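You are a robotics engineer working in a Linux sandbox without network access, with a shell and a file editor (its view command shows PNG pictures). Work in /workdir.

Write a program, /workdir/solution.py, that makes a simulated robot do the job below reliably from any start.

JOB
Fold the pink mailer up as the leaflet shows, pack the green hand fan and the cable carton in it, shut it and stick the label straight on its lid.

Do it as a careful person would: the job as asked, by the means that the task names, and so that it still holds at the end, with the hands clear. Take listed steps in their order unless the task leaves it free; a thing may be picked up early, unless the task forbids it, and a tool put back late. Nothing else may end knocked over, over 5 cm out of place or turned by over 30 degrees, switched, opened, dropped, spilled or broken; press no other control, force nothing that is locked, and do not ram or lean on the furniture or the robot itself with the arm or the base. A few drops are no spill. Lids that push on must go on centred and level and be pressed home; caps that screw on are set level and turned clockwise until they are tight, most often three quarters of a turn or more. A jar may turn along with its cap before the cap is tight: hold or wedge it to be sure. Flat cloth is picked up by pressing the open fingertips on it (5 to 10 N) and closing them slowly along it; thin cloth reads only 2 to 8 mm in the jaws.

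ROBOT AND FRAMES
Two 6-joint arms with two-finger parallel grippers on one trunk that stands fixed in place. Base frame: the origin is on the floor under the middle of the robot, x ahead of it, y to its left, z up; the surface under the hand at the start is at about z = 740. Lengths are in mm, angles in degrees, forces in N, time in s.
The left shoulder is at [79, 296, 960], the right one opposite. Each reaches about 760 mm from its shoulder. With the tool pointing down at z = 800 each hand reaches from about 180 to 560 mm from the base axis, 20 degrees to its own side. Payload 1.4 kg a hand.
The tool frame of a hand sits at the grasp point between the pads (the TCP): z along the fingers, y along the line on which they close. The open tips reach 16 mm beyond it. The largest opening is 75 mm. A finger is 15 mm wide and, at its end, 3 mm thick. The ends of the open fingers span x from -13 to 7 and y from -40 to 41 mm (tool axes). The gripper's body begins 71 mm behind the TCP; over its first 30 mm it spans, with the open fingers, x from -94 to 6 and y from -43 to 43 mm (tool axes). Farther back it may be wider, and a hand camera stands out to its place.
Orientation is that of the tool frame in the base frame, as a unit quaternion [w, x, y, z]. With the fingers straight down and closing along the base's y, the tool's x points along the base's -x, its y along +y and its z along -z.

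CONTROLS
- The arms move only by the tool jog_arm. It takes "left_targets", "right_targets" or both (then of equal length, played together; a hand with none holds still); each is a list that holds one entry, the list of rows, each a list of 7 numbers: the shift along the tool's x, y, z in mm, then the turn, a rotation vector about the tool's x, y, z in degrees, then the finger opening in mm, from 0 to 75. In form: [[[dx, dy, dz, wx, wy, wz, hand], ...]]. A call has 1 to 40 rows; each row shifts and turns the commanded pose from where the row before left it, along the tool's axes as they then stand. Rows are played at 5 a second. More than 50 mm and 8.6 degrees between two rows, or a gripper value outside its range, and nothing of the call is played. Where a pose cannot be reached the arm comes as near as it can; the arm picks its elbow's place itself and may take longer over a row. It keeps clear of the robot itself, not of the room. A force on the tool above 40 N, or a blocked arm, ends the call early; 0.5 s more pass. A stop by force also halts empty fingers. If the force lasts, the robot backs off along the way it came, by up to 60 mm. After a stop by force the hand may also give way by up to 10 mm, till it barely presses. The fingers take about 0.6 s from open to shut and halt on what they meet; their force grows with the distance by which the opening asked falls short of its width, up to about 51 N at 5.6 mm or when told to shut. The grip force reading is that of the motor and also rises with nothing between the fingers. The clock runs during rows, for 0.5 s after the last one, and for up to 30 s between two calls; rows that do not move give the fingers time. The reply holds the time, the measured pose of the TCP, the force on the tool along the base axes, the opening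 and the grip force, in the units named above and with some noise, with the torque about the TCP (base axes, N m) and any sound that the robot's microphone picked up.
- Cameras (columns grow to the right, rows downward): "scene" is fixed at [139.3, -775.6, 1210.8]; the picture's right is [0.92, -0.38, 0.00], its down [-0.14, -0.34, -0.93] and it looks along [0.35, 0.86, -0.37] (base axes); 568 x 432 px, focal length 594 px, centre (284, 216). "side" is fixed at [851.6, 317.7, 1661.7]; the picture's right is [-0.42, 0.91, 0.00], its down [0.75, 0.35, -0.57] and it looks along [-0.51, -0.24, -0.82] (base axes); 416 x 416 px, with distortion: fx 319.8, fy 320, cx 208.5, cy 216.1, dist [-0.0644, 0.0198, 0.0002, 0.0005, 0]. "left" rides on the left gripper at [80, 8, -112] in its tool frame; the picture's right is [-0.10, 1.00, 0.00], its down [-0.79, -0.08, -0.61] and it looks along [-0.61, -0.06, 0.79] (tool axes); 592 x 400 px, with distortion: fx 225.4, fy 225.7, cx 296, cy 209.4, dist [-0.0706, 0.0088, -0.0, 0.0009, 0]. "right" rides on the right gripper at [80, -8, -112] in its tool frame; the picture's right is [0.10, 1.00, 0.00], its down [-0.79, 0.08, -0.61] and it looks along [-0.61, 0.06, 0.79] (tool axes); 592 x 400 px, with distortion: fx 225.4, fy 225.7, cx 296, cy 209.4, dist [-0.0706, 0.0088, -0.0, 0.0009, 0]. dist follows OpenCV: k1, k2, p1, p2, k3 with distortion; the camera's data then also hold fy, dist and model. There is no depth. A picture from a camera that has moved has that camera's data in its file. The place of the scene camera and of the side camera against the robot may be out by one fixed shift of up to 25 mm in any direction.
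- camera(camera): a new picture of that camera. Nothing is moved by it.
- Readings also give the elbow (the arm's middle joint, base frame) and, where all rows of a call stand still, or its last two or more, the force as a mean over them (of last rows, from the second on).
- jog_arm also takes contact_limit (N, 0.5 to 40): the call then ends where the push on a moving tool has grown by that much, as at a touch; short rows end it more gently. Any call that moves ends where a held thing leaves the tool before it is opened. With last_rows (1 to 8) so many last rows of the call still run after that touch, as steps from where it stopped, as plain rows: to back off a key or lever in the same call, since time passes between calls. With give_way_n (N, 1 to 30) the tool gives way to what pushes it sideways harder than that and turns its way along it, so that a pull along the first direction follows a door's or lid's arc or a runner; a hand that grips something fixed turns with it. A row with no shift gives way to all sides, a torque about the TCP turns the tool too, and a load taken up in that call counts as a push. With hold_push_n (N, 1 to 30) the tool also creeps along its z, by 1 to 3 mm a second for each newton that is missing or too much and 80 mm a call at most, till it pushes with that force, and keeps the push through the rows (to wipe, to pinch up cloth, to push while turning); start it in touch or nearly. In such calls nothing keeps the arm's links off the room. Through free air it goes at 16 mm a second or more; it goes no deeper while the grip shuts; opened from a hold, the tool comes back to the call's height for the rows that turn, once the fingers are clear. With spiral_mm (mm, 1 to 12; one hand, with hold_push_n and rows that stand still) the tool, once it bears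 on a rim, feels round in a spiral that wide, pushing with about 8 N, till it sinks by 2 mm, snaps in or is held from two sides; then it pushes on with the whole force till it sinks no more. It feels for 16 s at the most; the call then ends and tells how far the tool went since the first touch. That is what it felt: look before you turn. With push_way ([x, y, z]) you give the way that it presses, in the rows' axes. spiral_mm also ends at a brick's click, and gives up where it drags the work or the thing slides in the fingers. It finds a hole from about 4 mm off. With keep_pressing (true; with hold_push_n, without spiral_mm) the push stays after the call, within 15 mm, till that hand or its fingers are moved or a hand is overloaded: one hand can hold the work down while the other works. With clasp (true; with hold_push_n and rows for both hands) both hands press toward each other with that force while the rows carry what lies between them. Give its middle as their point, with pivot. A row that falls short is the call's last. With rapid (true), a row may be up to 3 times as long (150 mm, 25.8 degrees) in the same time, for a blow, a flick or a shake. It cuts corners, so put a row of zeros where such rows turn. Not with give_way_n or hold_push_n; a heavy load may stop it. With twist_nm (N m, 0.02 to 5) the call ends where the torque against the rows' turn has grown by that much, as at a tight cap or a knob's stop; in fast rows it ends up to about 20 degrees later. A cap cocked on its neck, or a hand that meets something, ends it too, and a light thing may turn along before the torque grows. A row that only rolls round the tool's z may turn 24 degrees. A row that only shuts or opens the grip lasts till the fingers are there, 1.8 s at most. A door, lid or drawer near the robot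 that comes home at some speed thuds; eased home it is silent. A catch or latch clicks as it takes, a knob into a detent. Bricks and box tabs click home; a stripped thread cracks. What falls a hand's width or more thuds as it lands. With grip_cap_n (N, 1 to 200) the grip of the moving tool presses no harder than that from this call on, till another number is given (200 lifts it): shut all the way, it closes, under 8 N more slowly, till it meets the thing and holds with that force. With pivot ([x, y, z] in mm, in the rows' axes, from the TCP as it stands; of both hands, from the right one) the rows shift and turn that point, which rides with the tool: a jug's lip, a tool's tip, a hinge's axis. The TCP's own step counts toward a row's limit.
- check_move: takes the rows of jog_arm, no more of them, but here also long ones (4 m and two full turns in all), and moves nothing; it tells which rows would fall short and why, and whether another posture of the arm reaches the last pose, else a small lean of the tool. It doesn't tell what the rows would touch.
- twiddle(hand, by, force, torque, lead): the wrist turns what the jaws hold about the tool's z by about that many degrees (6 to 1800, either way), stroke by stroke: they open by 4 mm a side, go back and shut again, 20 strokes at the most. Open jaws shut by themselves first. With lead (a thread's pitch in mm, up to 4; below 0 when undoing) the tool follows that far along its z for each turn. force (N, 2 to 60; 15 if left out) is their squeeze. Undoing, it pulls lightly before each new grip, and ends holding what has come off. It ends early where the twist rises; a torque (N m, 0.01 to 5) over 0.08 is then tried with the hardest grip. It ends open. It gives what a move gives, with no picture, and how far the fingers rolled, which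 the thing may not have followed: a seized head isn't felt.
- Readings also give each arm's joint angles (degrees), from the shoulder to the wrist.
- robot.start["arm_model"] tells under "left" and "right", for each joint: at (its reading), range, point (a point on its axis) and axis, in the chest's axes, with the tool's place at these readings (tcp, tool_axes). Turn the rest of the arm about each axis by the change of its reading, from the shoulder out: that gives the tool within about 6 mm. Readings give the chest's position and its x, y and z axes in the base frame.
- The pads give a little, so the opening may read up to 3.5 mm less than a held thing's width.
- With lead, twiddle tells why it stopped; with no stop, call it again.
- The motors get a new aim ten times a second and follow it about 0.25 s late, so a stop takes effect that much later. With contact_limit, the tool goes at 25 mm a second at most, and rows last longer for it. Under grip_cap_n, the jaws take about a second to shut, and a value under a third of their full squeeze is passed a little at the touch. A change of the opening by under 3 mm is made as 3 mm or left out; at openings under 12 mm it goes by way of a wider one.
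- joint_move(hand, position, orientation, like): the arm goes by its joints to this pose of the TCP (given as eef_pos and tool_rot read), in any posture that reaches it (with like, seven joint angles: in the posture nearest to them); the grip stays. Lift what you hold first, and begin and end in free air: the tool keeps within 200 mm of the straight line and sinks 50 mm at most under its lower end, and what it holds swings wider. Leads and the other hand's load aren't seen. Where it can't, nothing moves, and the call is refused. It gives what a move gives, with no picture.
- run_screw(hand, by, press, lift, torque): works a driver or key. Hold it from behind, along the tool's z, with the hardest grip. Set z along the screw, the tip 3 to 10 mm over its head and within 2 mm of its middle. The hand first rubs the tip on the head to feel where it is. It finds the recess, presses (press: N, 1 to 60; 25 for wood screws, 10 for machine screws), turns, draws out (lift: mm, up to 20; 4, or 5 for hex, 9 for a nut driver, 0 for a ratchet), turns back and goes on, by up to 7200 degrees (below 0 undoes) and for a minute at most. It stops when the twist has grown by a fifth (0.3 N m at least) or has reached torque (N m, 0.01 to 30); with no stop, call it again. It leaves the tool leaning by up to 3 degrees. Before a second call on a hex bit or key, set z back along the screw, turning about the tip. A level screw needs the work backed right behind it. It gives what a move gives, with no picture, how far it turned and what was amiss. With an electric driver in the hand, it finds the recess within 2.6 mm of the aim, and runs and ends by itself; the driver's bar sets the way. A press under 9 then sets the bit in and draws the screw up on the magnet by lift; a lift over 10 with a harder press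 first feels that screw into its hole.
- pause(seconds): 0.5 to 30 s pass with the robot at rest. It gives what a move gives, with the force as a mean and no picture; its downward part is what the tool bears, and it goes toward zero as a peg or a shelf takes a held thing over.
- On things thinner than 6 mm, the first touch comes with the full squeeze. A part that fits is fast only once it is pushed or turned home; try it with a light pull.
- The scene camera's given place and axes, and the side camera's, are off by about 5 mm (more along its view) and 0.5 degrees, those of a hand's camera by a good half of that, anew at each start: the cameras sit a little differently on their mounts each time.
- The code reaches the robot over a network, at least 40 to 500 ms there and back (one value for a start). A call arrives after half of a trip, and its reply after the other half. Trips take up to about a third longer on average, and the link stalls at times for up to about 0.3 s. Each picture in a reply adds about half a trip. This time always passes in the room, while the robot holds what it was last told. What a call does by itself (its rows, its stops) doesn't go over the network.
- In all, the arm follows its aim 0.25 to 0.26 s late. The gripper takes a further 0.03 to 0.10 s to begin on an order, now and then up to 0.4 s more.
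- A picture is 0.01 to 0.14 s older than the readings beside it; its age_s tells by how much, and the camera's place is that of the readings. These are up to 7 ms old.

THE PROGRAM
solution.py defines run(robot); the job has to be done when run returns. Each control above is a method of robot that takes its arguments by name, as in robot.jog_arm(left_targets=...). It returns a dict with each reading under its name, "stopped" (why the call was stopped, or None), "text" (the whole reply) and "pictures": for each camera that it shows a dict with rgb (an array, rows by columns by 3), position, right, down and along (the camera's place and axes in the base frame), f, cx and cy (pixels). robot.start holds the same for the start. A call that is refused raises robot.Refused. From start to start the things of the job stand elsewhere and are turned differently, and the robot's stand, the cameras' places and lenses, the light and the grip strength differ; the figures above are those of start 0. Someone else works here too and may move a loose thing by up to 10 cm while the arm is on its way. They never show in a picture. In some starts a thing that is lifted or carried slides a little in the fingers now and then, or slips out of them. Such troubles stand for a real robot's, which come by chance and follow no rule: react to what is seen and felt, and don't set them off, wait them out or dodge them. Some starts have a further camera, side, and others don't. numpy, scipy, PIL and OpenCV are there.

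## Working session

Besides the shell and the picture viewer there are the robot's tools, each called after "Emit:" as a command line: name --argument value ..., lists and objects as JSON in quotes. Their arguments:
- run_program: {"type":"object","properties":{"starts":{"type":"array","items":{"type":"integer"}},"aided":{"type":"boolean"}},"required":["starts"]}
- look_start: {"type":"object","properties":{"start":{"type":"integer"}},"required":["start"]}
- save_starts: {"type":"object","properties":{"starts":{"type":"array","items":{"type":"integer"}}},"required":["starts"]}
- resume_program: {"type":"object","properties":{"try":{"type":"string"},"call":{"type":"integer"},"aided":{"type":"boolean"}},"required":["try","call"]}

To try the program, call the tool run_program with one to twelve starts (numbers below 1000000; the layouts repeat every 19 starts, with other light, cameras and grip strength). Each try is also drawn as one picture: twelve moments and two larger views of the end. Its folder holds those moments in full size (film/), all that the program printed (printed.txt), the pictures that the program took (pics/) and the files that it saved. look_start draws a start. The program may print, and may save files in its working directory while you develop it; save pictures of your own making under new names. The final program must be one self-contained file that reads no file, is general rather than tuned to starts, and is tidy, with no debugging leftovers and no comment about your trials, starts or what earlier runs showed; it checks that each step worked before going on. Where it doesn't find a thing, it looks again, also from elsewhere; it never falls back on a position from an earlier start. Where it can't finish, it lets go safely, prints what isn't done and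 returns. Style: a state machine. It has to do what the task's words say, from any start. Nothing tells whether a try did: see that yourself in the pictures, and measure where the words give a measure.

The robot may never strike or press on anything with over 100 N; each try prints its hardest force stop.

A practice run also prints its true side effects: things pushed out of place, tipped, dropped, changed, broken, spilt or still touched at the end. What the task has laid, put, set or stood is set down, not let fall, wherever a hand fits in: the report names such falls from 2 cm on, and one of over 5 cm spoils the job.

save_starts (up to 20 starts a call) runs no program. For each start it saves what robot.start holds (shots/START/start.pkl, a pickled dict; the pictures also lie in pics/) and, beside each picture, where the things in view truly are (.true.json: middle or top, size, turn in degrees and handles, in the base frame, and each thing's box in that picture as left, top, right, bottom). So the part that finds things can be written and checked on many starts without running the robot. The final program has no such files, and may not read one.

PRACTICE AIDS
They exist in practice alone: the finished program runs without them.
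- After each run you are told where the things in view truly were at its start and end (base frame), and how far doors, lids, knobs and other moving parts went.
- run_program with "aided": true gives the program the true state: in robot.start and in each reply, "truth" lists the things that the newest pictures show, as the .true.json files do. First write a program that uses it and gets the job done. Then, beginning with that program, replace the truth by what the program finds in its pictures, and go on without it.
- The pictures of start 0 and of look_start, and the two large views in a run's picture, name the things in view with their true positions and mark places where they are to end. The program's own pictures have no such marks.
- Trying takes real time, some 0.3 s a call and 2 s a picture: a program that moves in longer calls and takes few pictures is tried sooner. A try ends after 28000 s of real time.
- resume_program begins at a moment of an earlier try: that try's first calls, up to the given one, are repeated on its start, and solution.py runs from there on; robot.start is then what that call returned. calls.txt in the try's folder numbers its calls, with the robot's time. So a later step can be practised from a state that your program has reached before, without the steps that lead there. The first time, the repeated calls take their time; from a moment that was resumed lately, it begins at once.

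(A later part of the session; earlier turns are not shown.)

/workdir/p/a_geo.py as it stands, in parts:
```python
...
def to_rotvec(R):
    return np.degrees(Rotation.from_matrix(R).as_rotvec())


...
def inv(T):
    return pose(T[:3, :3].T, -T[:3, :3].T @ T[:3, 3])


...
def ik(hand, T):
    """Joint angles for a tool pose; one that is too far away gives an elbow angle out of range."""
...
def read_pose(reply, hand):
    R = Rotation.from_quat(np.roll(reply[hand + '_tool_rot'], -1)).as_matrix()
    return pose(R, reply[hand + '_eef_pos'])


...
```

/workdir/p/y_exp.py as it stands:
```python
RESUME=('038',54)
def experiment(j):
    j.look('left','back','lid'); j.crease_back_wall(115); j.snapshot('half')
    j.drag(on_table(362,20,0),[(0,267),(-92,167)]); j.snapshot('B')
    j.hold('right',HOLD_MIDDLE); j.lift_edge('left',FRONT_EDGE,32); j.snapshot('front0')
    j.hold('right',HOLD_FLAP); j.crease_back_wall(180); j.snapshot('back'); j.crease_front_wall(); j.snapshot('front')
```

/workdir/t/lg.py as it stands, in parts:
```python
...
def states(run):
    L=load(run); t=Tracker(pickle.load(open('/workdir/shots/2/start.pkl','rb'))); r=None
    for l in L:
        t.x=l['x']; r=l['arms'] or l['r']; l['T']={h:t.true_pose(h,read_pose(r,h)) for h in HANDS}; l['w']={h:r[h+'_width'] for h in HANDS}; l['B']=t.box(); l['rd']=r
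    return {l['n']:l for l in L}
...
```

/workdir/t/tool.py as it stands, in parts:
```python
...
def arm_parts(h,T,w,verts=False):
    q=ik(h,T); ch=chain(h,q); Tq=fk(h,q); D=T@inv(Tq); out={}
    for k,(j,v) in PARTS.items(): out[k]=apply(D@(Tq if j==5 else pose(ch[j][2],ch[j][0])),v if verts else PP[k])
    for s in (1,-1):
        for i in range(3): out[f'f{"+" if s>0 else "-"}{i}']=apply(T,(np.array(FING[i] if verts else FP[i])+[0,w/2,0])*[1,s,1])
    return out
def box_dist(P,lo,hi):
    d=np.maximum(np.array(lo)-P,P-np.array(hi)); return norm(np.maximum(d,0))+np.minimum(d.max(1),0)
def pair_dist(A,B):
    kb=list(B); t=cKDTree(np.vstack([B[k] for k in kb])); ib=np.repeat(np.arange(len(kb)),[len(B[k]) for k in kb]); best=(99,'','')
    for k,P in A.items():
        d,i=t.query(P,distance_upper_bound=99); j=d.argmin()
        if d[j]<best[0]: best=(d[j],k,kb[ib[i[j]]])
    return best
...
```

Emit:
resume_program --try "runs/038_start2" --call 54 --aided true

```text
start 2: the program ran to its end; ended at 215 s after 52 calls; force stops 0; side effects: mb is still touched; picture: runs/041_start2/film.png
truly, at the start (base frame, mm): pink mailer middle [318.0, -10.0, 741.0], turned -92.0 degrees; green hand fan middle [248.0, 391.0, 761.0], turned -166.0 degrees; pink mailer inside top [322.0, -10.0, 743.0], turned -92.0 degrees; cable carton middle [532.0, 304.0, 749.0], turned -173.0 degrees; label middle [503.0, -377.0, 815.0], turned -97.0 degrees; pink mailer left inner wall middle [325.0, 222.0, 741.0], turned to 0.0 degrees (shut 90.0, open 0.0); pink mailer left wall top middle [324.0, 182.0, 741.0], turned to 0.0 degrees (shut 90.0, open 0.0); pink mailer left outer wall middle [322.0, 141.0, 741.0], turned to 0.0 degrees (shut 90.0,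 open 0.0); pink mailer left back ear middle [420.0, 125.0, 741.0], turned to 0.0 degrees (shut 90.0, open 0.0); pink mailer right front ear middle [216.0, -144.0, 741.0], turned to -0.0 degrees (shut 90.0, open 0.0); pink mailer right outer wall middle [313.0, -160.0, 741.0], turned to -0.0 degrees (shut 90.0, open 0.0); pink mailer left front ear middle [224.0, 131.0, 741.0], turned to -0.0 degrees (shut 90.0, open 0.0); pink mailer front wall middle [219.0, -7.0, 741.0], turned to 0.0 degrees (shut 90.0, open 0.0); pink mailer right wall top middle [312.0, -201.0, 741.0], turned to 0.0 degrees (shut 90.0, open 0.0); pink mailer right back ear middle [412.0, -150.0, 741.0], turned to 0.0 degrees (shut 90.0, open 0.0); pink mailer right inner wall middle [311.0, -242.0, 741.0], turned to 0.0 degrees (shut 90.0, open 0.0)
truly, at the end (base frame, mm): pink mailer middle [372.0, 16.0, 741.0], turned -91.0 degrees; green hand fan middle [248.0, 391.0, 761.0], turned -166.0 degrees; pink mailer inside top [376.0, 16.0, 743.0], turned -91.0 degrees; cable carton middle [532.0, 304.0, 749.0], turned -173.0 degrees; label middle [503.0, -377.0, 815.0], turned -97.0 degrees; pink mailer right outer wall middle [370.0, -135.0, 742.0], turned to 0.3 degrees (shut 90.0, open 0.0); pink mailer front wall middle [273.0, 17.0, 742.0], turned to 1.0 degrees (shut 90.0, open 0.0); pink mailer right back ear middle [468.0, -123.0, 744.0], turned to 1.2 degrees (shut 90.0, open 0.0); pink mailer right front ear middle [273.0, -120.0, 743.0], turned to 1.2 degrees (shut 90.0, open 0.0); pink mailer back wall middle [471.0, 15.0, 743.0], turned to 3.0 degrees (shut 90.0, open 0.0); pink mailer right wall top middle [370.0, -176.0, 742.0], turned to 0.2 degrees (shut 90.0, open 0.0);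 pink mailer right inner wall middle [369.0, -216.0, 742.0], turned to 0.2 degrees (shut 90.0, open 0.0); pink mailer right lid wing middle [567.0, -116.0, 745.0], turned to 0.7 degrees (shut 90.0, open 0.0); pink mailer lid middle [568.0, 14.0, 745.0], turned to -3.7 degrees (shut 90.0, open 0.0); pink mailer left front ear middle [276.0, 155.0, 742.0], turned to -0.0 degrees (shut 90.0, open 0.0); pink mailer left back ear middle [471.0, 153.0, 743.0], turned to 0.0 degrees (shut 90.0, open 0.0)
truly, parts that move: pink mailer left inner wall turns from 90 (shut) to 0 (open) degrees: 0 at the start, 0 to 0.2 on the way, 0.2 at the end; pink mailer left wall top turns from 90 (shut) to 0 (open) degrees: 0 at the start, -0.1 to 0.2 on the way, 0.2 at the end; pink mailer left outer wall turns from 90 (shut) to 0 (open) degrees: 0 at the start, 0 to 0.5 on the way, 0.4 at the end; pink mailer left back ear turns from 90 (shut) to 0 (open) degrees: 0 at the start, 0 to 0 on the way, 0 at the end; pink mailer right front ear turns from 90 (shut) to 0 (open) degrees: -0 at the start, -0 to 1.4 on the way, 1.2 at the end; pink mailer right outer wall turns from 90 (shut) to 0 (open) degrees: -0 at the start, -0.1 to 1.4 on the way, 0.3 at the end; pink mailer left front ear turns from 90 (shut) to 0 (open) degrees: -0 at the start, -0 to -0 on the way, -0 at the end; pink mailer front wall turns from 90 (shut) to 0 (open) degrees: 0 at the start, 0 to 7.2 on the way, 1 at the end
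#60 over l[  7  65 138] e[ 0 -1  0] F[2 1 0] w0 back=18 Lwin=22? box[319, 9, 741, 2, 0]
#62 off l[210 192  99] e[0 1 0] F[ 4  3 -1] w0 back=18 Lwin=22 box[319, 9, 741, 2, 0]
== half @62 t=124 back=18 Lwin=22 box[319, 9, 741, 2, 0]
ease [[44, 49], [16, 19]]
lag [array([19.2,  6.6]), array([23.7,  2.2])]  box[351, 12, 762, -1, 19]
lag [array([-2.8,  2.4]), array([-4.9, -2.6])]  box[376, 17, 762, 0, 19]
lag [array([-3. ,  2.4]), array([-4.9, -2.6])]  box[376, 17, 762, 0, 19]
lag [array([-2.8,  2.3]), array([-4.4, -2.7])]  box[375, 17, 761, 0, 18]
#76 drag l[ -1 278  34] e[-4  0 -3] F[ 0  0 -2] w0  box[375, 17, 761, 0, 18]
== B @76 t=144 back=18? Lwin=22? box[375, 17, 761, 0, 18]
#78 hold r[ 14 -78  -1] e[63 43 45] F[ 8  3 22] w0  box[371, 17, 741, 0, 0]
#82 edge l[-104  -53    7] e[-63  12 -14] F[-13   5   3] w51  box[371, 17, 741, 0, 0]
#83 lifted l[-103  -53   14] e[-64   9 -40] F[-11   1  -1] w51 front=5 back=3 lid=-4 Lwin=22? box[371, 17, 741, 0, 0]
#85 off l[-122  -61   25] e[  3  -5 -18] F[0 0 0] w50 back=3 lid=-4 Lwin=22? box[371, 17, 741, 0, 0]
#89 edge l[-105  -63    7] e[-64   2 -14] F[-15   2  10] w51  box[371, 16, 741, 0, 0]
#90 lifted l[-104  -63   15] e[-64   0 -40] F[-13   0  -1] w51 front=7 back=3 lid=-4 Lwin=22? box[371, 16, 741, 0, 0]
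#92 off l[-123  -63   25] e[  2  -6 -18] F[ 0  1 -1] w50 back=3 lid=-4 Lwin=22? box[371, 16, 741, 0, 0]
#96 edge l[-105  -65    7] e[-64   0 -14] F[-15   6  11] w51  box[371, 16, 741, 0, 0]
#97 lifted l[-104  -65   15] e[-65  -3 -39] F[-11   0  -1] w51 front=7 back=3 lid=-4 Lwin=22? box[372, 16, 741, -1, 0]
#99 off l[-123  -62   25] e[  2  -5 -18] F[ 1  0 -2] w50 back=3 lid=-4 Lwin=22? box[372, 16, 741, -1, 0]
#103 edge l[-105  -63    7] e[-64   2 -14] F[-15   0  10] w51  box[372, 16, 741, -1, 0]
#104 lifted l[-104  -63   15] e[-64  -1 -40] F[-12  -1  -3] w51 front=7 back=3 lid=-4 Lwin=22? box[372, 16, 741, -1, 0]
#106 off l[-123  -61   26] e[  1  -4 -17] F[ 1  0 -2] w50 back=3 lid=-4 Lwin=22? box[372, 16, 741, -1, 0]
TROUBLE 106 the front would not come up ['experiment', 'lift_edge']
== end @106 t=214 back=3 lid=-4 Lwin=22? box[372, 16, 741, -1, 0]
```

```bash
cd /workdir/t && python3 - <<'E'
from lg import *
S=states('041')
for n in (57,58,59,60,82,83,84):
    l=S[n]; print(n,l['call'],l['rd']['time_s'],l['ang']['back'],l['ang']['lid'],l['x'][42:45],l['rd']['left_joint angles'],ik('left',l['aim']['left']).round(), repr(l['rd']['text'][-120:]))
E
ls ../runs/041_start2/film; python3 lg.py 041 55,59,61,85 pic 2 1
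```

```text
57 camera 107.8 56.1 -0.0 [310.7  12.3   1.8] [-1.1, 23.5, 0.0, 117.7, -1.9, 41.0, 4.5] [ -1.  23. 117.  -2.  41.   5.] '-110.0]\nchest position: [-0.0, 0.3, 960.0]\nchest axes: [[1.0, 0.0, 0.0001], [0.0, 1.0, -0.0001], [-0.0001, 0.0001, 1.0]]'
58 jog_arm 111.5 18.5 -0.0 [310.7  12.4   1.8] [-10.3, 47.3, 0.0, 83.9, 37.7, 25.3, -1.8] [-10.  48.  83.  38.  25.  -2.] '-120.0]\nchest position: [-0.0, 0.3, 960.0]\nchest axes: [[1.0, 0.0, 0.0001], [0.0, 1.0, -0.0001], [-0.0001, 0.0001, 1.0]]'
59 camera 111.5 18.5 -0.0 [310.7  12.4   1.8] [-10.3, 47.3, 0.0, 83.9, 37.7, 25.3, -1.8] [-10.  48.  83.  38.  25.  -2.] '-120.0]\nchest position: [-0.0, 0.3, 960.0]\nchest axes: [[1.0, 0.0, 0.0001], [0.0, 1.0, -0.0001], [-0.0001, 0.0001, 1.0]]'
60 jog_arm 117.9 18.5 -0.0 [310.7  11.8   1.6] [19.7, 12.0, 0.0, 120.3, 27.4, 47.3, 9.3] [ 20.  12. 121.  27.  47.   9.] '-110.0]\nchest position: [-0.0, 0.3, 960.0]\nchest axes: [[1.0, 0.0, 0.0001], [0.0, 1.0, -0.0001], [-0.0001, 0.0001, 1.0]]'
82 jog_arm 164.3 3.2 -3.8 [363.5  19.6  -0.3] [66.9, 42.5, 0.0, 96.7, 32.3, 97.0, -21.0] [ 64.  43.  95.  25. 107. -24.] ' -20.0]\nchest position: [-0.3, 0.3, 960.0]\nchest axes: [[1.0, 0.0, 0.0004], [0.0, 1.0, -0.0001], [-0.0004, 0.0001, 1.0]]'
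83 jog_arm 168.0 3.2 -3.8 [363.5  19.6  -0.3] [66.5, 41.8, 0.0, 95.8, 34.0, 96.6, -21.3] [ 63.  39.  92.  32. 105. -25.] '0, 0.0]\nchest position: [-0.2, 0.3, 960.0]\nchest axes: [[1.0, 0.0, 0.0004], [0.0, 1.0, -0.0001], [-0.0004, 0.0001, 1.0]]'
84 jog_arm 171.2 3.1 -3.7 [363.5  19.6  -0.3] [69.4, 39.0, 0.0, 97.5, 33.6, 96.8, -18.9] [ 69.  37.  95.  39.  95. -20.] '-140.0]\nchest position: [-0.1, 0.3, 960.0]\nchest axes: [[1.0, 0.0, 0.0002], [0.0, 1.0, -0.0001], [-0.0002, 0.0001, 1.0]]'
00_51s.png
01_66s.png
02_80s.png
03_91s.png
04_103s.png
05_118s.png
06_124s.png
07_140s.png
08_159s.png
09_179s.png
10_200s.png
11_215s.png
```

View /workdir/tmp/a.png

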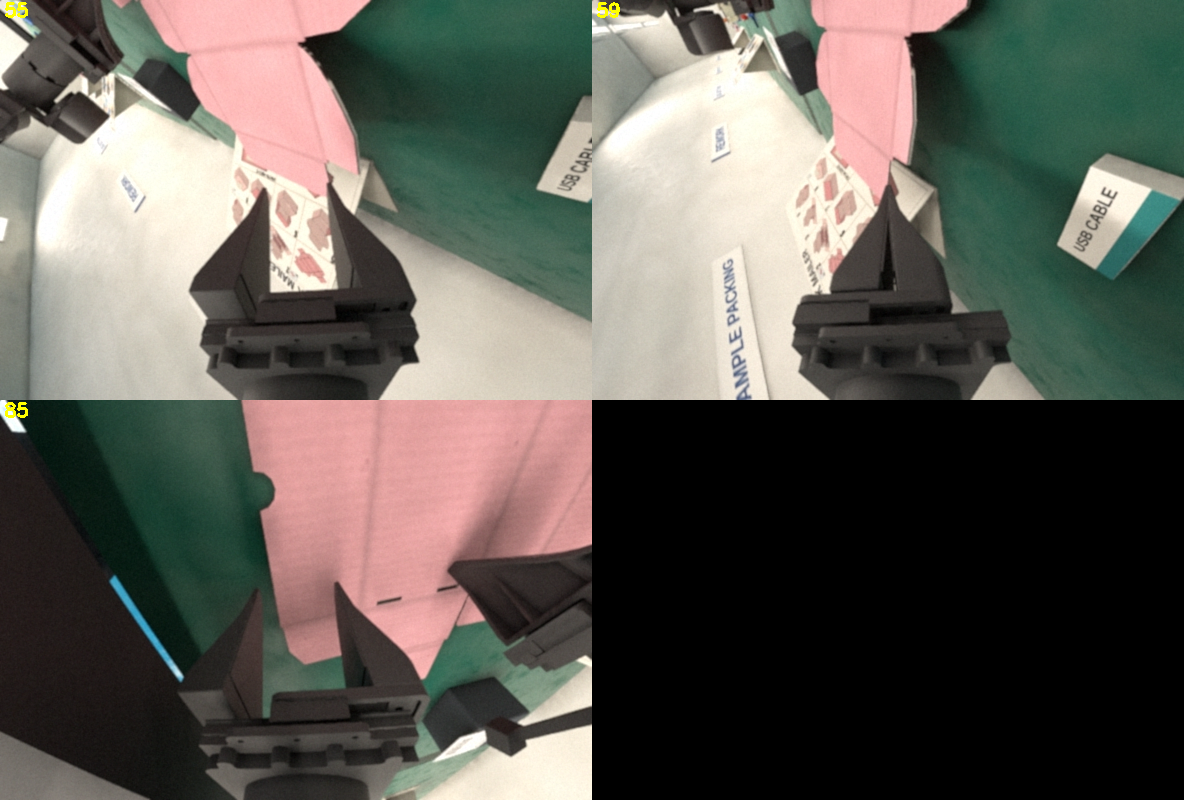

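```bash
cd /workdir/t && python3 - <<'E'
from lg import *
S=states('041')
for n in (80,83,84,86,88):
    l=S[n]; r=l['rd']; print(n,r['left_ft_force'],r['left_wrist_torque'],r['right_ft_force'],r['right_wrist_torque'],(ik('left',read_pose(r,'left'))-ik('left',l['aim']['left'])).round(1),pair_dist(arm_parts('left',l['T']['left'],50),arm_parts('right',l['T']['right'],0)),pair_dist(arm_parts('left',read_pose(r,'left'),50),arm_parts('right',read_pose(r,'right'),0)), min((round(box_dist(V,(-200,-450,870),(150,450,920)).min()),k) for k,V in arm_parts('left',l['T']['left'],50).items()))
import cv2
a=[cv2.imread(f'../runs/041_start2/film/{n}.png')[:,50:590] for n in ('09_179s','11_215s')]; cv2.imwrite('../tmp/a.png',cv2.resize(np.hstack(a),None,fx=1.3,fy=1.3))
E
```

```text
80 [-0.6, 0.5, 0.8] [-0.01, -0.01, 0.02] [5.8, 1.9, 21.9] [-0.1, 0.09, -0.02] [ 0.4 -0.5  0.  -0.  -0.1  0.4] (np.float64(74.55631595161962), 'pitch', 'fore') (np.float64(66.05785239843266), 'pitch', 'fore') (30, 'rail')
83 [-11.3, 0.6, -1.0] [-0.02, 0.18, 0.0] [5.9, 1.5, 22.0] [-0.1, 0.13, -0.06] [ 3.8  2.4  3.8  1.7 -8.7  4. ] (np.float64(55.26585090741773), 'f+2', 'rail') (np.float64(62.62760314434128), 'f+2', 'rail') (45, 'barrel')
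84 [-0.3, 0.4, -0.5] [-0.04, 0.0, -0.03] [5.2, 1.2, 21.6] [-0.1, 0.05, -0.01] [ 0.7  1.7  2.  -5.5  1.9  0.6] (np.float64(76.95935864800846), 'f+2', 'rail') (np.float64(77.7976336819658), 'pitch', 'fore') (27, 'barrel')
86 [-0.4, 0.5, 0.9] [0.03, 0.01, -0.01] [5.4, 2.2, 21.2] [-0.09, 0.04, 0.03] [ 0.8  0.9  1.7 -5.1  2.   1.1] (np.float64(73.54886493653991), 'f+2', 'rail') (np.float64(79.36122738030318), 'pitch', 'fore') (28, 'barrel')
88 [-3.4, 0.8, 10.4] [0.18, 0.21, 0.05] [6.5, 1.7, 21.5] [-0.09, 0.06, -0.01] [ 1.2 -1.1 -0.2 -1.4  2.   1.2] (np.float64(68.4334624186986), 'f+2', 'rail') (np.float64(76.7375801257243), 'f+2', 'rail') (28, 'barrel')
```

View /workdir/tmp/a.png

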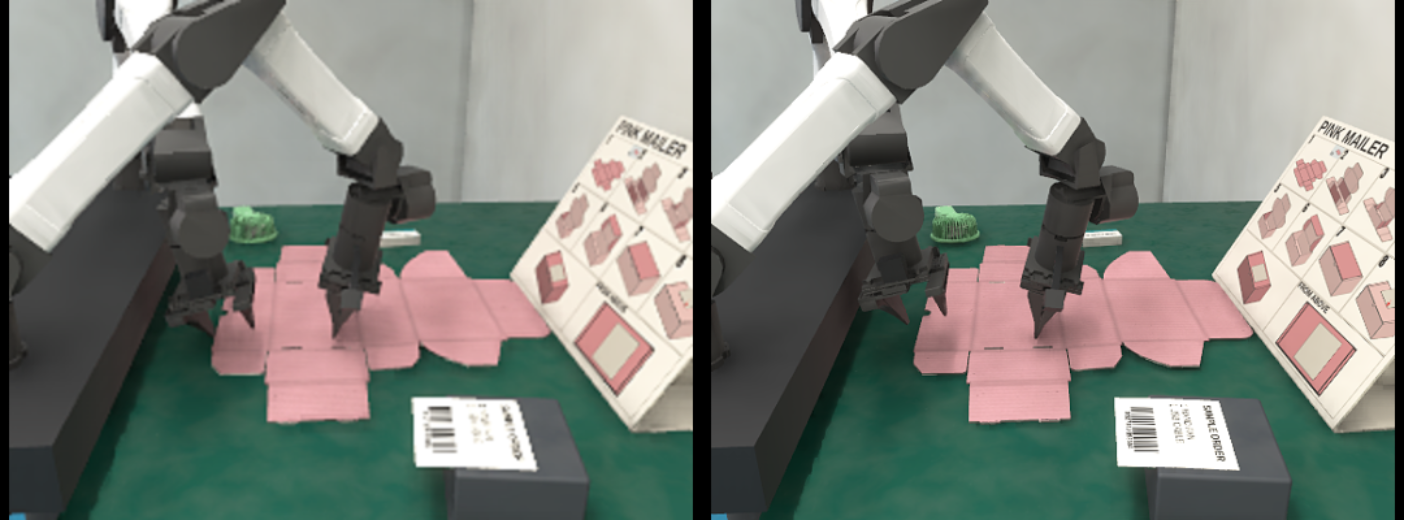

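```bash
cd /workdir/t && python3 - <<'E'
from lg import *
S=states('041')
for n in (81,82,83,84):
    l=S[n]; print(n,[x for x in l['r']['text'].split('\n') if not x.startswith(('right_','chest','left_tool','left_elb','left_wr'))]); print(np.array(l['rows']['left_targets'][0]).round(1)[:3].tolist(),len(l['rows']['left_targets'][0]))
for n in (79,80,84,86,87,93,100,105):
    l=S[n]; D=read_pose(l['rd'],'left')@inv(l['aim']['left']); print(n,l['call'],(read_pose(l['rd'],'left')-l['aim']['left'])[:3,3].round(),to_rotvec(D[:3,:3]).round(1))
E
```

```text
81 ['time_s: 161.3', 'left_eef_pos: [232.9, -54.3, 766.6]', 'left_ft_force: [-1.8, 3.8, 4.2]', 'left_width: 50.2', 'left_grasp_force: 0.1', 'left_joint angles: [68.1, 42.1, 0.0, 97.4, 32.7, 94.5, -20.1]', "left joints allow a turn about the tool's z of: [0.0, -30.0]"]
[[0.4, -1.3, 7.7, -0.1, -0.0, 0.1, 50.0], [0.4, -1.3, 7.7, -0.1, -0.0, 0.1, 50.0], [2.0, -0.5, 6.1, 0.1, 0.3, 0.0, 50.0]] 5
82 ['time_s: 164.3', 'left_eef_pos: [249.9, -52.4, 768.0]', 'left_ft_force: [-13.0, 4.8, 2.8]', 'left_width: 51.4', 'left_grasp_force: 5.5', 'left_joint angles: [66.9, 42.5, 0.0, 96.7, 32.3, 97.0, -21.0]', "left joints allow a turn about the tool's z of: [80.0, -20.0]"]
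[[-1.4, 7.2, -1.1, -1.4, -0.3, -0.2, 50.0], [-1.4, 7.2, -0.9, -1.4, -0.3, -0.2, 50.0], [-1.4, 7.2, -0.7, -1.4, -0.3, -0.2, 50.0]] 11
83 ['time_s: 168.0', 'left_eef_pos: [251.0, -52.4, 775.8]', 'left_ft_force: [-11.3, 0.6, -1.0]', 'left_width: 51.4', 'left_grasp_force: 5.6', 'left_joint angles: [66.5, 41.8, 0.0, 95.8, 34.0, 96.6, -21.3]', "left joints allow a turn about the tool's z of: [80.0, 0.0]"]
[[-2.6, 2.8, -4.1, -0.3, -0.4, -0.1, 50.0], [-2.7, 2.9, -4.1, -0.3, -0.4, -0.1, 50.0], [-1.8, 3.2, -4.5, -0.3, -0.2, -0.1, 50.0]] 14
84 ['time_s: 171.2', 'left_eef_pos: [231.8, -61.1, 787.5]', 'left_ft_force: [-0.3, 0.4, -0.5]', 'left_width: 50.2', 'left_grasp_force: 0.1', 'left_joint angles: [69.4, 39.0, 0.0, 97.5, 33.6, 96.8, -18.9]', "left joints allow a turn about the tool's z of: [0.0, -140.0]"]
[[0.2, -10.3, 0.9, 1.6, -0.0, 0.2, 50.0], [0.2, -10.3, 1.2, 1.6, -0.0, 0.2, 50.0], [0.1, -10.2, 1.4, 1.6, -0.0, 0.2, 50.0]] 12
79 jog_arm [-3. -2.  3.] [-0.5 -0.1 -0.1]
80 camera [-3. -2.  3.] [-0.5 -0.1 -0.1]
84 jog_arm [  2.  -5. -18.] [-1.1 -2.4  0.2]
86 jog_arm [  2.  -8. -11.] [-1.8 -2.7  0.5]
87 camera [  2.  -8. -11.] [-1.8 -2.7  0.5]
93 jog_arm [  1.  -9. -12.] [-1.9 -2.2  0.6]
100 jog_arm [  1.  -8. -12.] [-1.9 -2.4  0.8]
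105 jog_arm [  0.  -4. -17.] [-1.3 -2.1  0.3]
```

```bash
cd /workdir; ls; wc -l p/*.py t/*.py; cat b.sh
```

```text
b.sh
p
pics
runs
shots
solution.py
src
start0
t
tmp
  215 p/a_geo.py
   71 p/b_mailer.py
  232 p/c_track.py
  122 p/d_plan.py
   85 p/e_arms.py
  113 p/f_ways.py
  201 p/j_job.py
   90 p/x_dev.py
    6 p/y_exp.py
    5 t/crop.py
   55 t/dry.py
   23 t/lg.py
   17 t/o1.py
    8 t/o2.py
   10 t/o3.py
   11 t/o4.py
    5 t/o5.py
  117 t/tool.py
 1386 total
# usage: sh b.sh [nodry] < experiment.py   (defines RESUME and experiment(j))
cd /workdir; cat > p/y_exp.py; cat p/[a-y]_*.py > solution.py; [ "$1" = nodry ] || python3 t/dry.py 2>&1 | tail -14
```

```bash
cd /workdir; cat p/a_geo.py p/b_mailer.py
```

```text
"""Fold a roll-end mailer, pack a fan and a carton in it, shut it and label it.

Lengths are in mm, angles in degrees, forces in N. Poses are 4 x 4 matrices. The mailer's frame
lies under the middle of its base, with X toward the lid, Y to the left and Z up.
"""
from typing import NamedTuple

import cv2
import numpy as np
from scipy.ndimage import map_coordinates
from scipy.sparse.csgraph import dijkstra
from scipy.spatial.transform import Rotation

HANDS = ('left', 'right')
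SIDE = {'left': 1, 'right': -1}
OTHER = {'left': 'right', 'right': 'left'}
TABLE = 740.
EYE = np.eye(4)


class Trouble(Exception):
    """A step did not go as it should."""


# ---------------------------------------------------------------- geometry

def sind(a):
    return np.sin(np.radians(a))


def cosd(a):
    return np.cos(np.radians(a))


def norm(v):
    return np.linalg.norm(v, axis=-1)


def unit(v):
    v = np.asarray(v, float)
    return v / (norm(v)[..., None] + 1e-12)


def wrap(a, period=360):
    return (a + period / 2) % period - period / 2


def rot(axis, deg):
    """Turn about 'x', 'y' or 'z'; an array of angles gives a stack of matrices."""
    k = 'xyz'.index(axis)
    i, j = (k + 1) % 3, (k + 2) % 3
    R = np.zeros(np.shape(deg) + (3, 3))
    R[..., k, k] = 1
    R[..., i, i] = R[..., j, j] = cosd(deg)
    R[..., j, i] = sind(deg)
    R[..., i, j] = -R[..., j, i]
    return R


def from_rotvec(v):
    return cv2.Rodrigues(np.radians(np.asarray(v, float)))[0]


def to_rotvec(R):
    return np.degrees(Rotation.from_matrix(R).as_rotvec())


def pose(R=np.eye(3), p=(0, 0, 0)):
    T = np.eye(4)
    T[:3, :3], T[:3, 3] = R, p
    return T


def shift(x=0., y=0., z=0.):
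    return pose(p=(x, y, z))


def on_table(x, y, yaw, z=0.):
    return pose(rot('z', yaw), (x, y, TABLE + z))


def yaw_of(T):
    return np.degrees(np.arctan2(T[1, 0], T[0, 0]))


def inv(T):
    return pose(T[:3, :3].T, -T[:3, :3].T @ T[:3, 3])


def apply(T, points):
    return np.asarray(points, float) @ T[:3, :3].T + T[:3, 3]


def blend(A, B, t):
    R = A[:3, :3] @ from_rotvec(t * to_rotvec(A[:3, :3].T @ B[:3, :3]))
    return pose(R, A[:3, 3] + t * (B[:3, 3] - A[:3, 3]))


def inside(outline, points):
    """Which 2D points lie in the polygon."""
    a, b = outline[None], np.roll(outline, -1, 0)[None]
    x, y = points[:, :1], points[:, 1:2]
    slope = (b[..., 0] - a[..., 0]) / (b[..., 1] - a[..., 1] + 1e-9)
    crossed = ((a[..., 1] > y) != (b[..., 1] > y)) & (x < a[..., 0] + (y - a[..., 1]) * slope)
    return crossed.sum(1) % 2 == 1


# ---------------------------------------------------------------- the arms' kinematics

JOINT_RANGE = np.array([[-148, 173], [-88, 118], [22, 175], [-88, 88], [2, 178], [-118, 118]], float)
JOINT_STIFFNESS = np.array([80, 80, 80, 10, 10, 10.])  # N m per radian
LINKS = np.array([[0, 0, 0], [20.1, 0, 0], [0, 0, 264], [-60, 0, 244.9], [0, 0, 74.4], [0, 0, 0]])
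WRIST_TO_TCP = np.array([44.1, 0, 165.8])
TIP = np.array([0, 0, 16.])
DOWN = np.diag([-1., 1, -1])


def shoulder(hand):
    return np.array([60, 300 * SIDE[hand], 960.])


def chain(hand, q):
    """Origin, axis and orientation of each of the six joints; q may be a stack of postures."""
    s = -SIDE[hand]
    R, p, joints = np.eye(3), shoulder(hand), []
    for j, (axis, sign, zero) in enumerate(zip('zyyyxz', (s, 1, 1, 1, s, s), (0, 0, 0, 0, 90, 0))):
        p = p + R @ LINKS[j]
        R = R @ rot(axis, sign * (q[..., j] - zero))
        joints.append((p, sign * R[..., 'xyz'.index(axis)], R))
    return joints


def fk(hand, q):
    p, _, R = chain(hand, q)[-1]
    return pose(R, p + R @ WRIST_TO_TCP)


def ik(hand, T):
    """Joint angles for a tool pose; one that is too far away gives an elbow angle out of range."""
    s = -SIDE[hand]
    wrist = T[:3, 3] - T[:3, :3] @ WRIST_TO_TCP - shoulder(hand)
    azimuth = np.degrees(np.arctan2(wrist[1], wrist[0]))
    M = rot('z', -azimuth) @ T[:3, :3]
    pitch = np.arctan2(M[0, 2], M[2, 2]) % (2 * np.pi)
    yaw = np.degrees(np.arcsin(np.clip(-M[1, 2], -1, 1)))
    roll = np.degrees(np.arctan2(M[1, 0], M[1, 1]))
    r = np.hypot(*wrist[:2]) - LINKS[1, 0] - LINKS[4, 2] * np.sin(pitch)
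    z = wrist[2] - LINKS[4, 2] * np.cos(pitch)
    upper, fore = norm(LINKS[2]), norm(LINKS[3])
    c = (r * r + z * z - upper ** 2 - fore ** 2) / (2 * upper * fore)
    bend = np.arccos(np.clip(c, -1, 1))
    q1 = np.degrees(np.arctan2(r, z) - np.arctan2(fore * np.sin(bend), upper + fore * np.cos(bend)))
    q2 = np.degrees(bend + np.arctan2(-LINKS[3, 0], LINKS[3, 2])) - 500 * max(c - 1, 0)
    return np.array([s * azimuth, q1, q2, np.degrees(pitch) - q1 - q2, 90 + s * yaw, s * roll])


def joint_margin(q):
    return np.minimum(q - JOINT_RANGE[:, 0], JOINT_RANGE[:, 1] - q).min(-1)


def read_pose(reply, hand):
    R = Rotation.from_quat(np.roll(reply[hand + '_tool_rot'], -1)).as_matrix()
    return pose(R, reply[hand + '_eef_pos'])


def gravity_torque(hand, q):
    """Torque of the arm's own weight about each joint, in N m."""
    joints = chain(hand, q)
    masses = np.array([0, 1.2, 1., .45, .35, .9])
    offsets = [[0, 0, 0], [0, 0, 130], [-50, 0, 120], [0, 0, 55], [0, 0, 5], [5, 0, 70]]
    centres = np.array([p + R @ o for (p, _, R), o in zip(joints, offsets)])
    torque = np.zeros(6)
    for j in range(1, 5):
        origin, axis, _ = joints[j]
        arm = masses[j:] @ (centres[j:] - origin)
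        torque[j] = 9.81e-3 * (arm[0] * axis[1] - arm[1] * axis[0])
    return torque


def lean(tail, deg, camera):
    """Tool that leans by deg with its tail toward one azimuth; upright, its camera is toward the other."""
    return rot('z', tail) @ rot('y', deg) @ rot('z', camera - 180 - tail) @ DOWN


class Way(NamedTuple):
    """A tool pose and finger opening, perhaps with a force to exert at a point."""
    pose: np.ndarray
    grip: float = 0.
    point: np.ndarray = np.zeros(3)
    force: np.ndarray = np.zeros(3)

    def moved(self, T):
        return Way(T @ self.pose, self.grip, apply(T, self.point), T[:3, :3] @ self.force)

    def backed(self, mm):
        return Way(self.pose @ shift(z=-mm), self.grip)

    def gripping(self, grip):
        return self._replace(grip=grip)

    def mirrored(self):
        M = np.diag([1., -1, 1, 1])
        return Way(M @ self.pose @ M, self.grip, self.point * [1, -1, 1], self.force * [1, -1, 1])


def way(point, R, grip=0., at=TIP, force=(0, 0, 0)):
    """The way that puts the tool's own point `at` on the given point."""
    point = np.array(point, float)
    return Way(pose(R, point - R @ np.array(at, float)), grip, point, np.array(force, float))


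def pad(grip, finger):
    """End of the pad of the finger on the tool's +y (1) or -y (-1) side."""
    return np.array([0, finger * grip / 2, TIP[2]])


# ---------------------------------------------------------------- the mailer

CARD = 3.


class Panel(NamedTuple):
    """A flat part of the blank; a positive angle folds it up about its hinge."""
    parent: str
    hinge: np.ndarray
    axis: np.ndarray
    outline: np.ndarray
    folds: tuple


def make_panels():
    panels = {}

    def add(name, parent, hinge, axis, outline, folds):
        panels[name] = Panel(parent, np.array([*hinge, CARD / 2]), np.array([*axis, 0.]),
                             np.array(outline, float), folds)

    def both(half):
        return half + [(x, -y) for x, y in half[::-1]]

    add('base', '', (0, 0), (0, 1), both([(-61.5, 113.3), (61.5, 113.3)]), (0, 1, 2, 3))
    add('front', 'base', (-61.5, 0), (0, 1),
        both([(-126, 4), (-130, 9), (-136.5, 10.7), (-136.5, 110), (-61.5, 110)]), (3, 4, 5))
    add('back', 'base', (61.5, 0), (0, -1), both([(61.5, 110), (136.5, 110)]), (0, 1, 2, 3))
    add('lid', 'back', (136.5, 0), (0, -1), both([(136.5, 102), (256.5, 102)]), (0, 1, 2, 3))
    add('tuck', 'lid', (256.5, 0), (0, -1),
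        both([(256.5, 97.6), (305, 97.6), (314, 95.8), (320, 91.5), (324, 85.5), (325.8, 77)]), (11,))
    ear = [(64.3, 110), (64.3, 164), (67, 167), (118.5, 167), (132, 143), (134.5, 110)]
    wing = [(139, 102), (139.5, 112), (143, 122), (154.6, 139.3), (174.3, 156.7), (191, 168),
            (228.5, 168), (250, 102)]
    outer = [(-63.2, 113.3), (-63.2, 188.3), (63.2, 188.3), (63.2, 113.3)]
    top = [(-59.3, 188.3), (-59.3, 195.3), (59.3, 195.3), (59.3, 188.3)]
    inner = [(-59.2, 195.3), (-56.4, 267), (-44, 267), (-42, 270), (-22, 270), (-20, 267),
             (20, 267), (22, 270), (42, 270), (44, 267), (56.4, 267), (59.2, 195.3)]
    for hand, s in SIDE.items():
        for name, parent, outline, folds in (
                ('front ear', 'front', [(-x, y) for x, y in ear], (5,)),
                ('back ear', 'back', ear, (5,)),
                ('wing', 'lid', wing, (7,)),
                ('outer', 'base', outer, (1, 3)),
                ('top', f'{hand} outer', top, (1, 3)),
                ('inner', f'{hand} top', inner, (11,))):
            add(f'{hand} {name}', parent, (0, s * outline[0][1]), (s, 0),
                [(x, s * y) for x, y in outline], folds)
    return panels


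PANELS = make_panels()
HINGES = list(PANELS)[1:]
FLAT = dict.fromkeys(HINGES, 0.)


def panel_poses(base, angles):
    """Pose of every panel's flat coordinates."""
    poses = {'base': base}
    for name in HINGES:
        panel = PANELS[name]
        R = from_rotvec(panel.axis * angles[name])
        poses[name] = poses[panel.parent] @ pose(R, panel.hinge - R @ panel.hinge)
    return poses


def lineage(name):
    """The hinges between a panel and the base."""
    return [] if name == 'base' else [name] + lineage(PANELS[name].parent)
```

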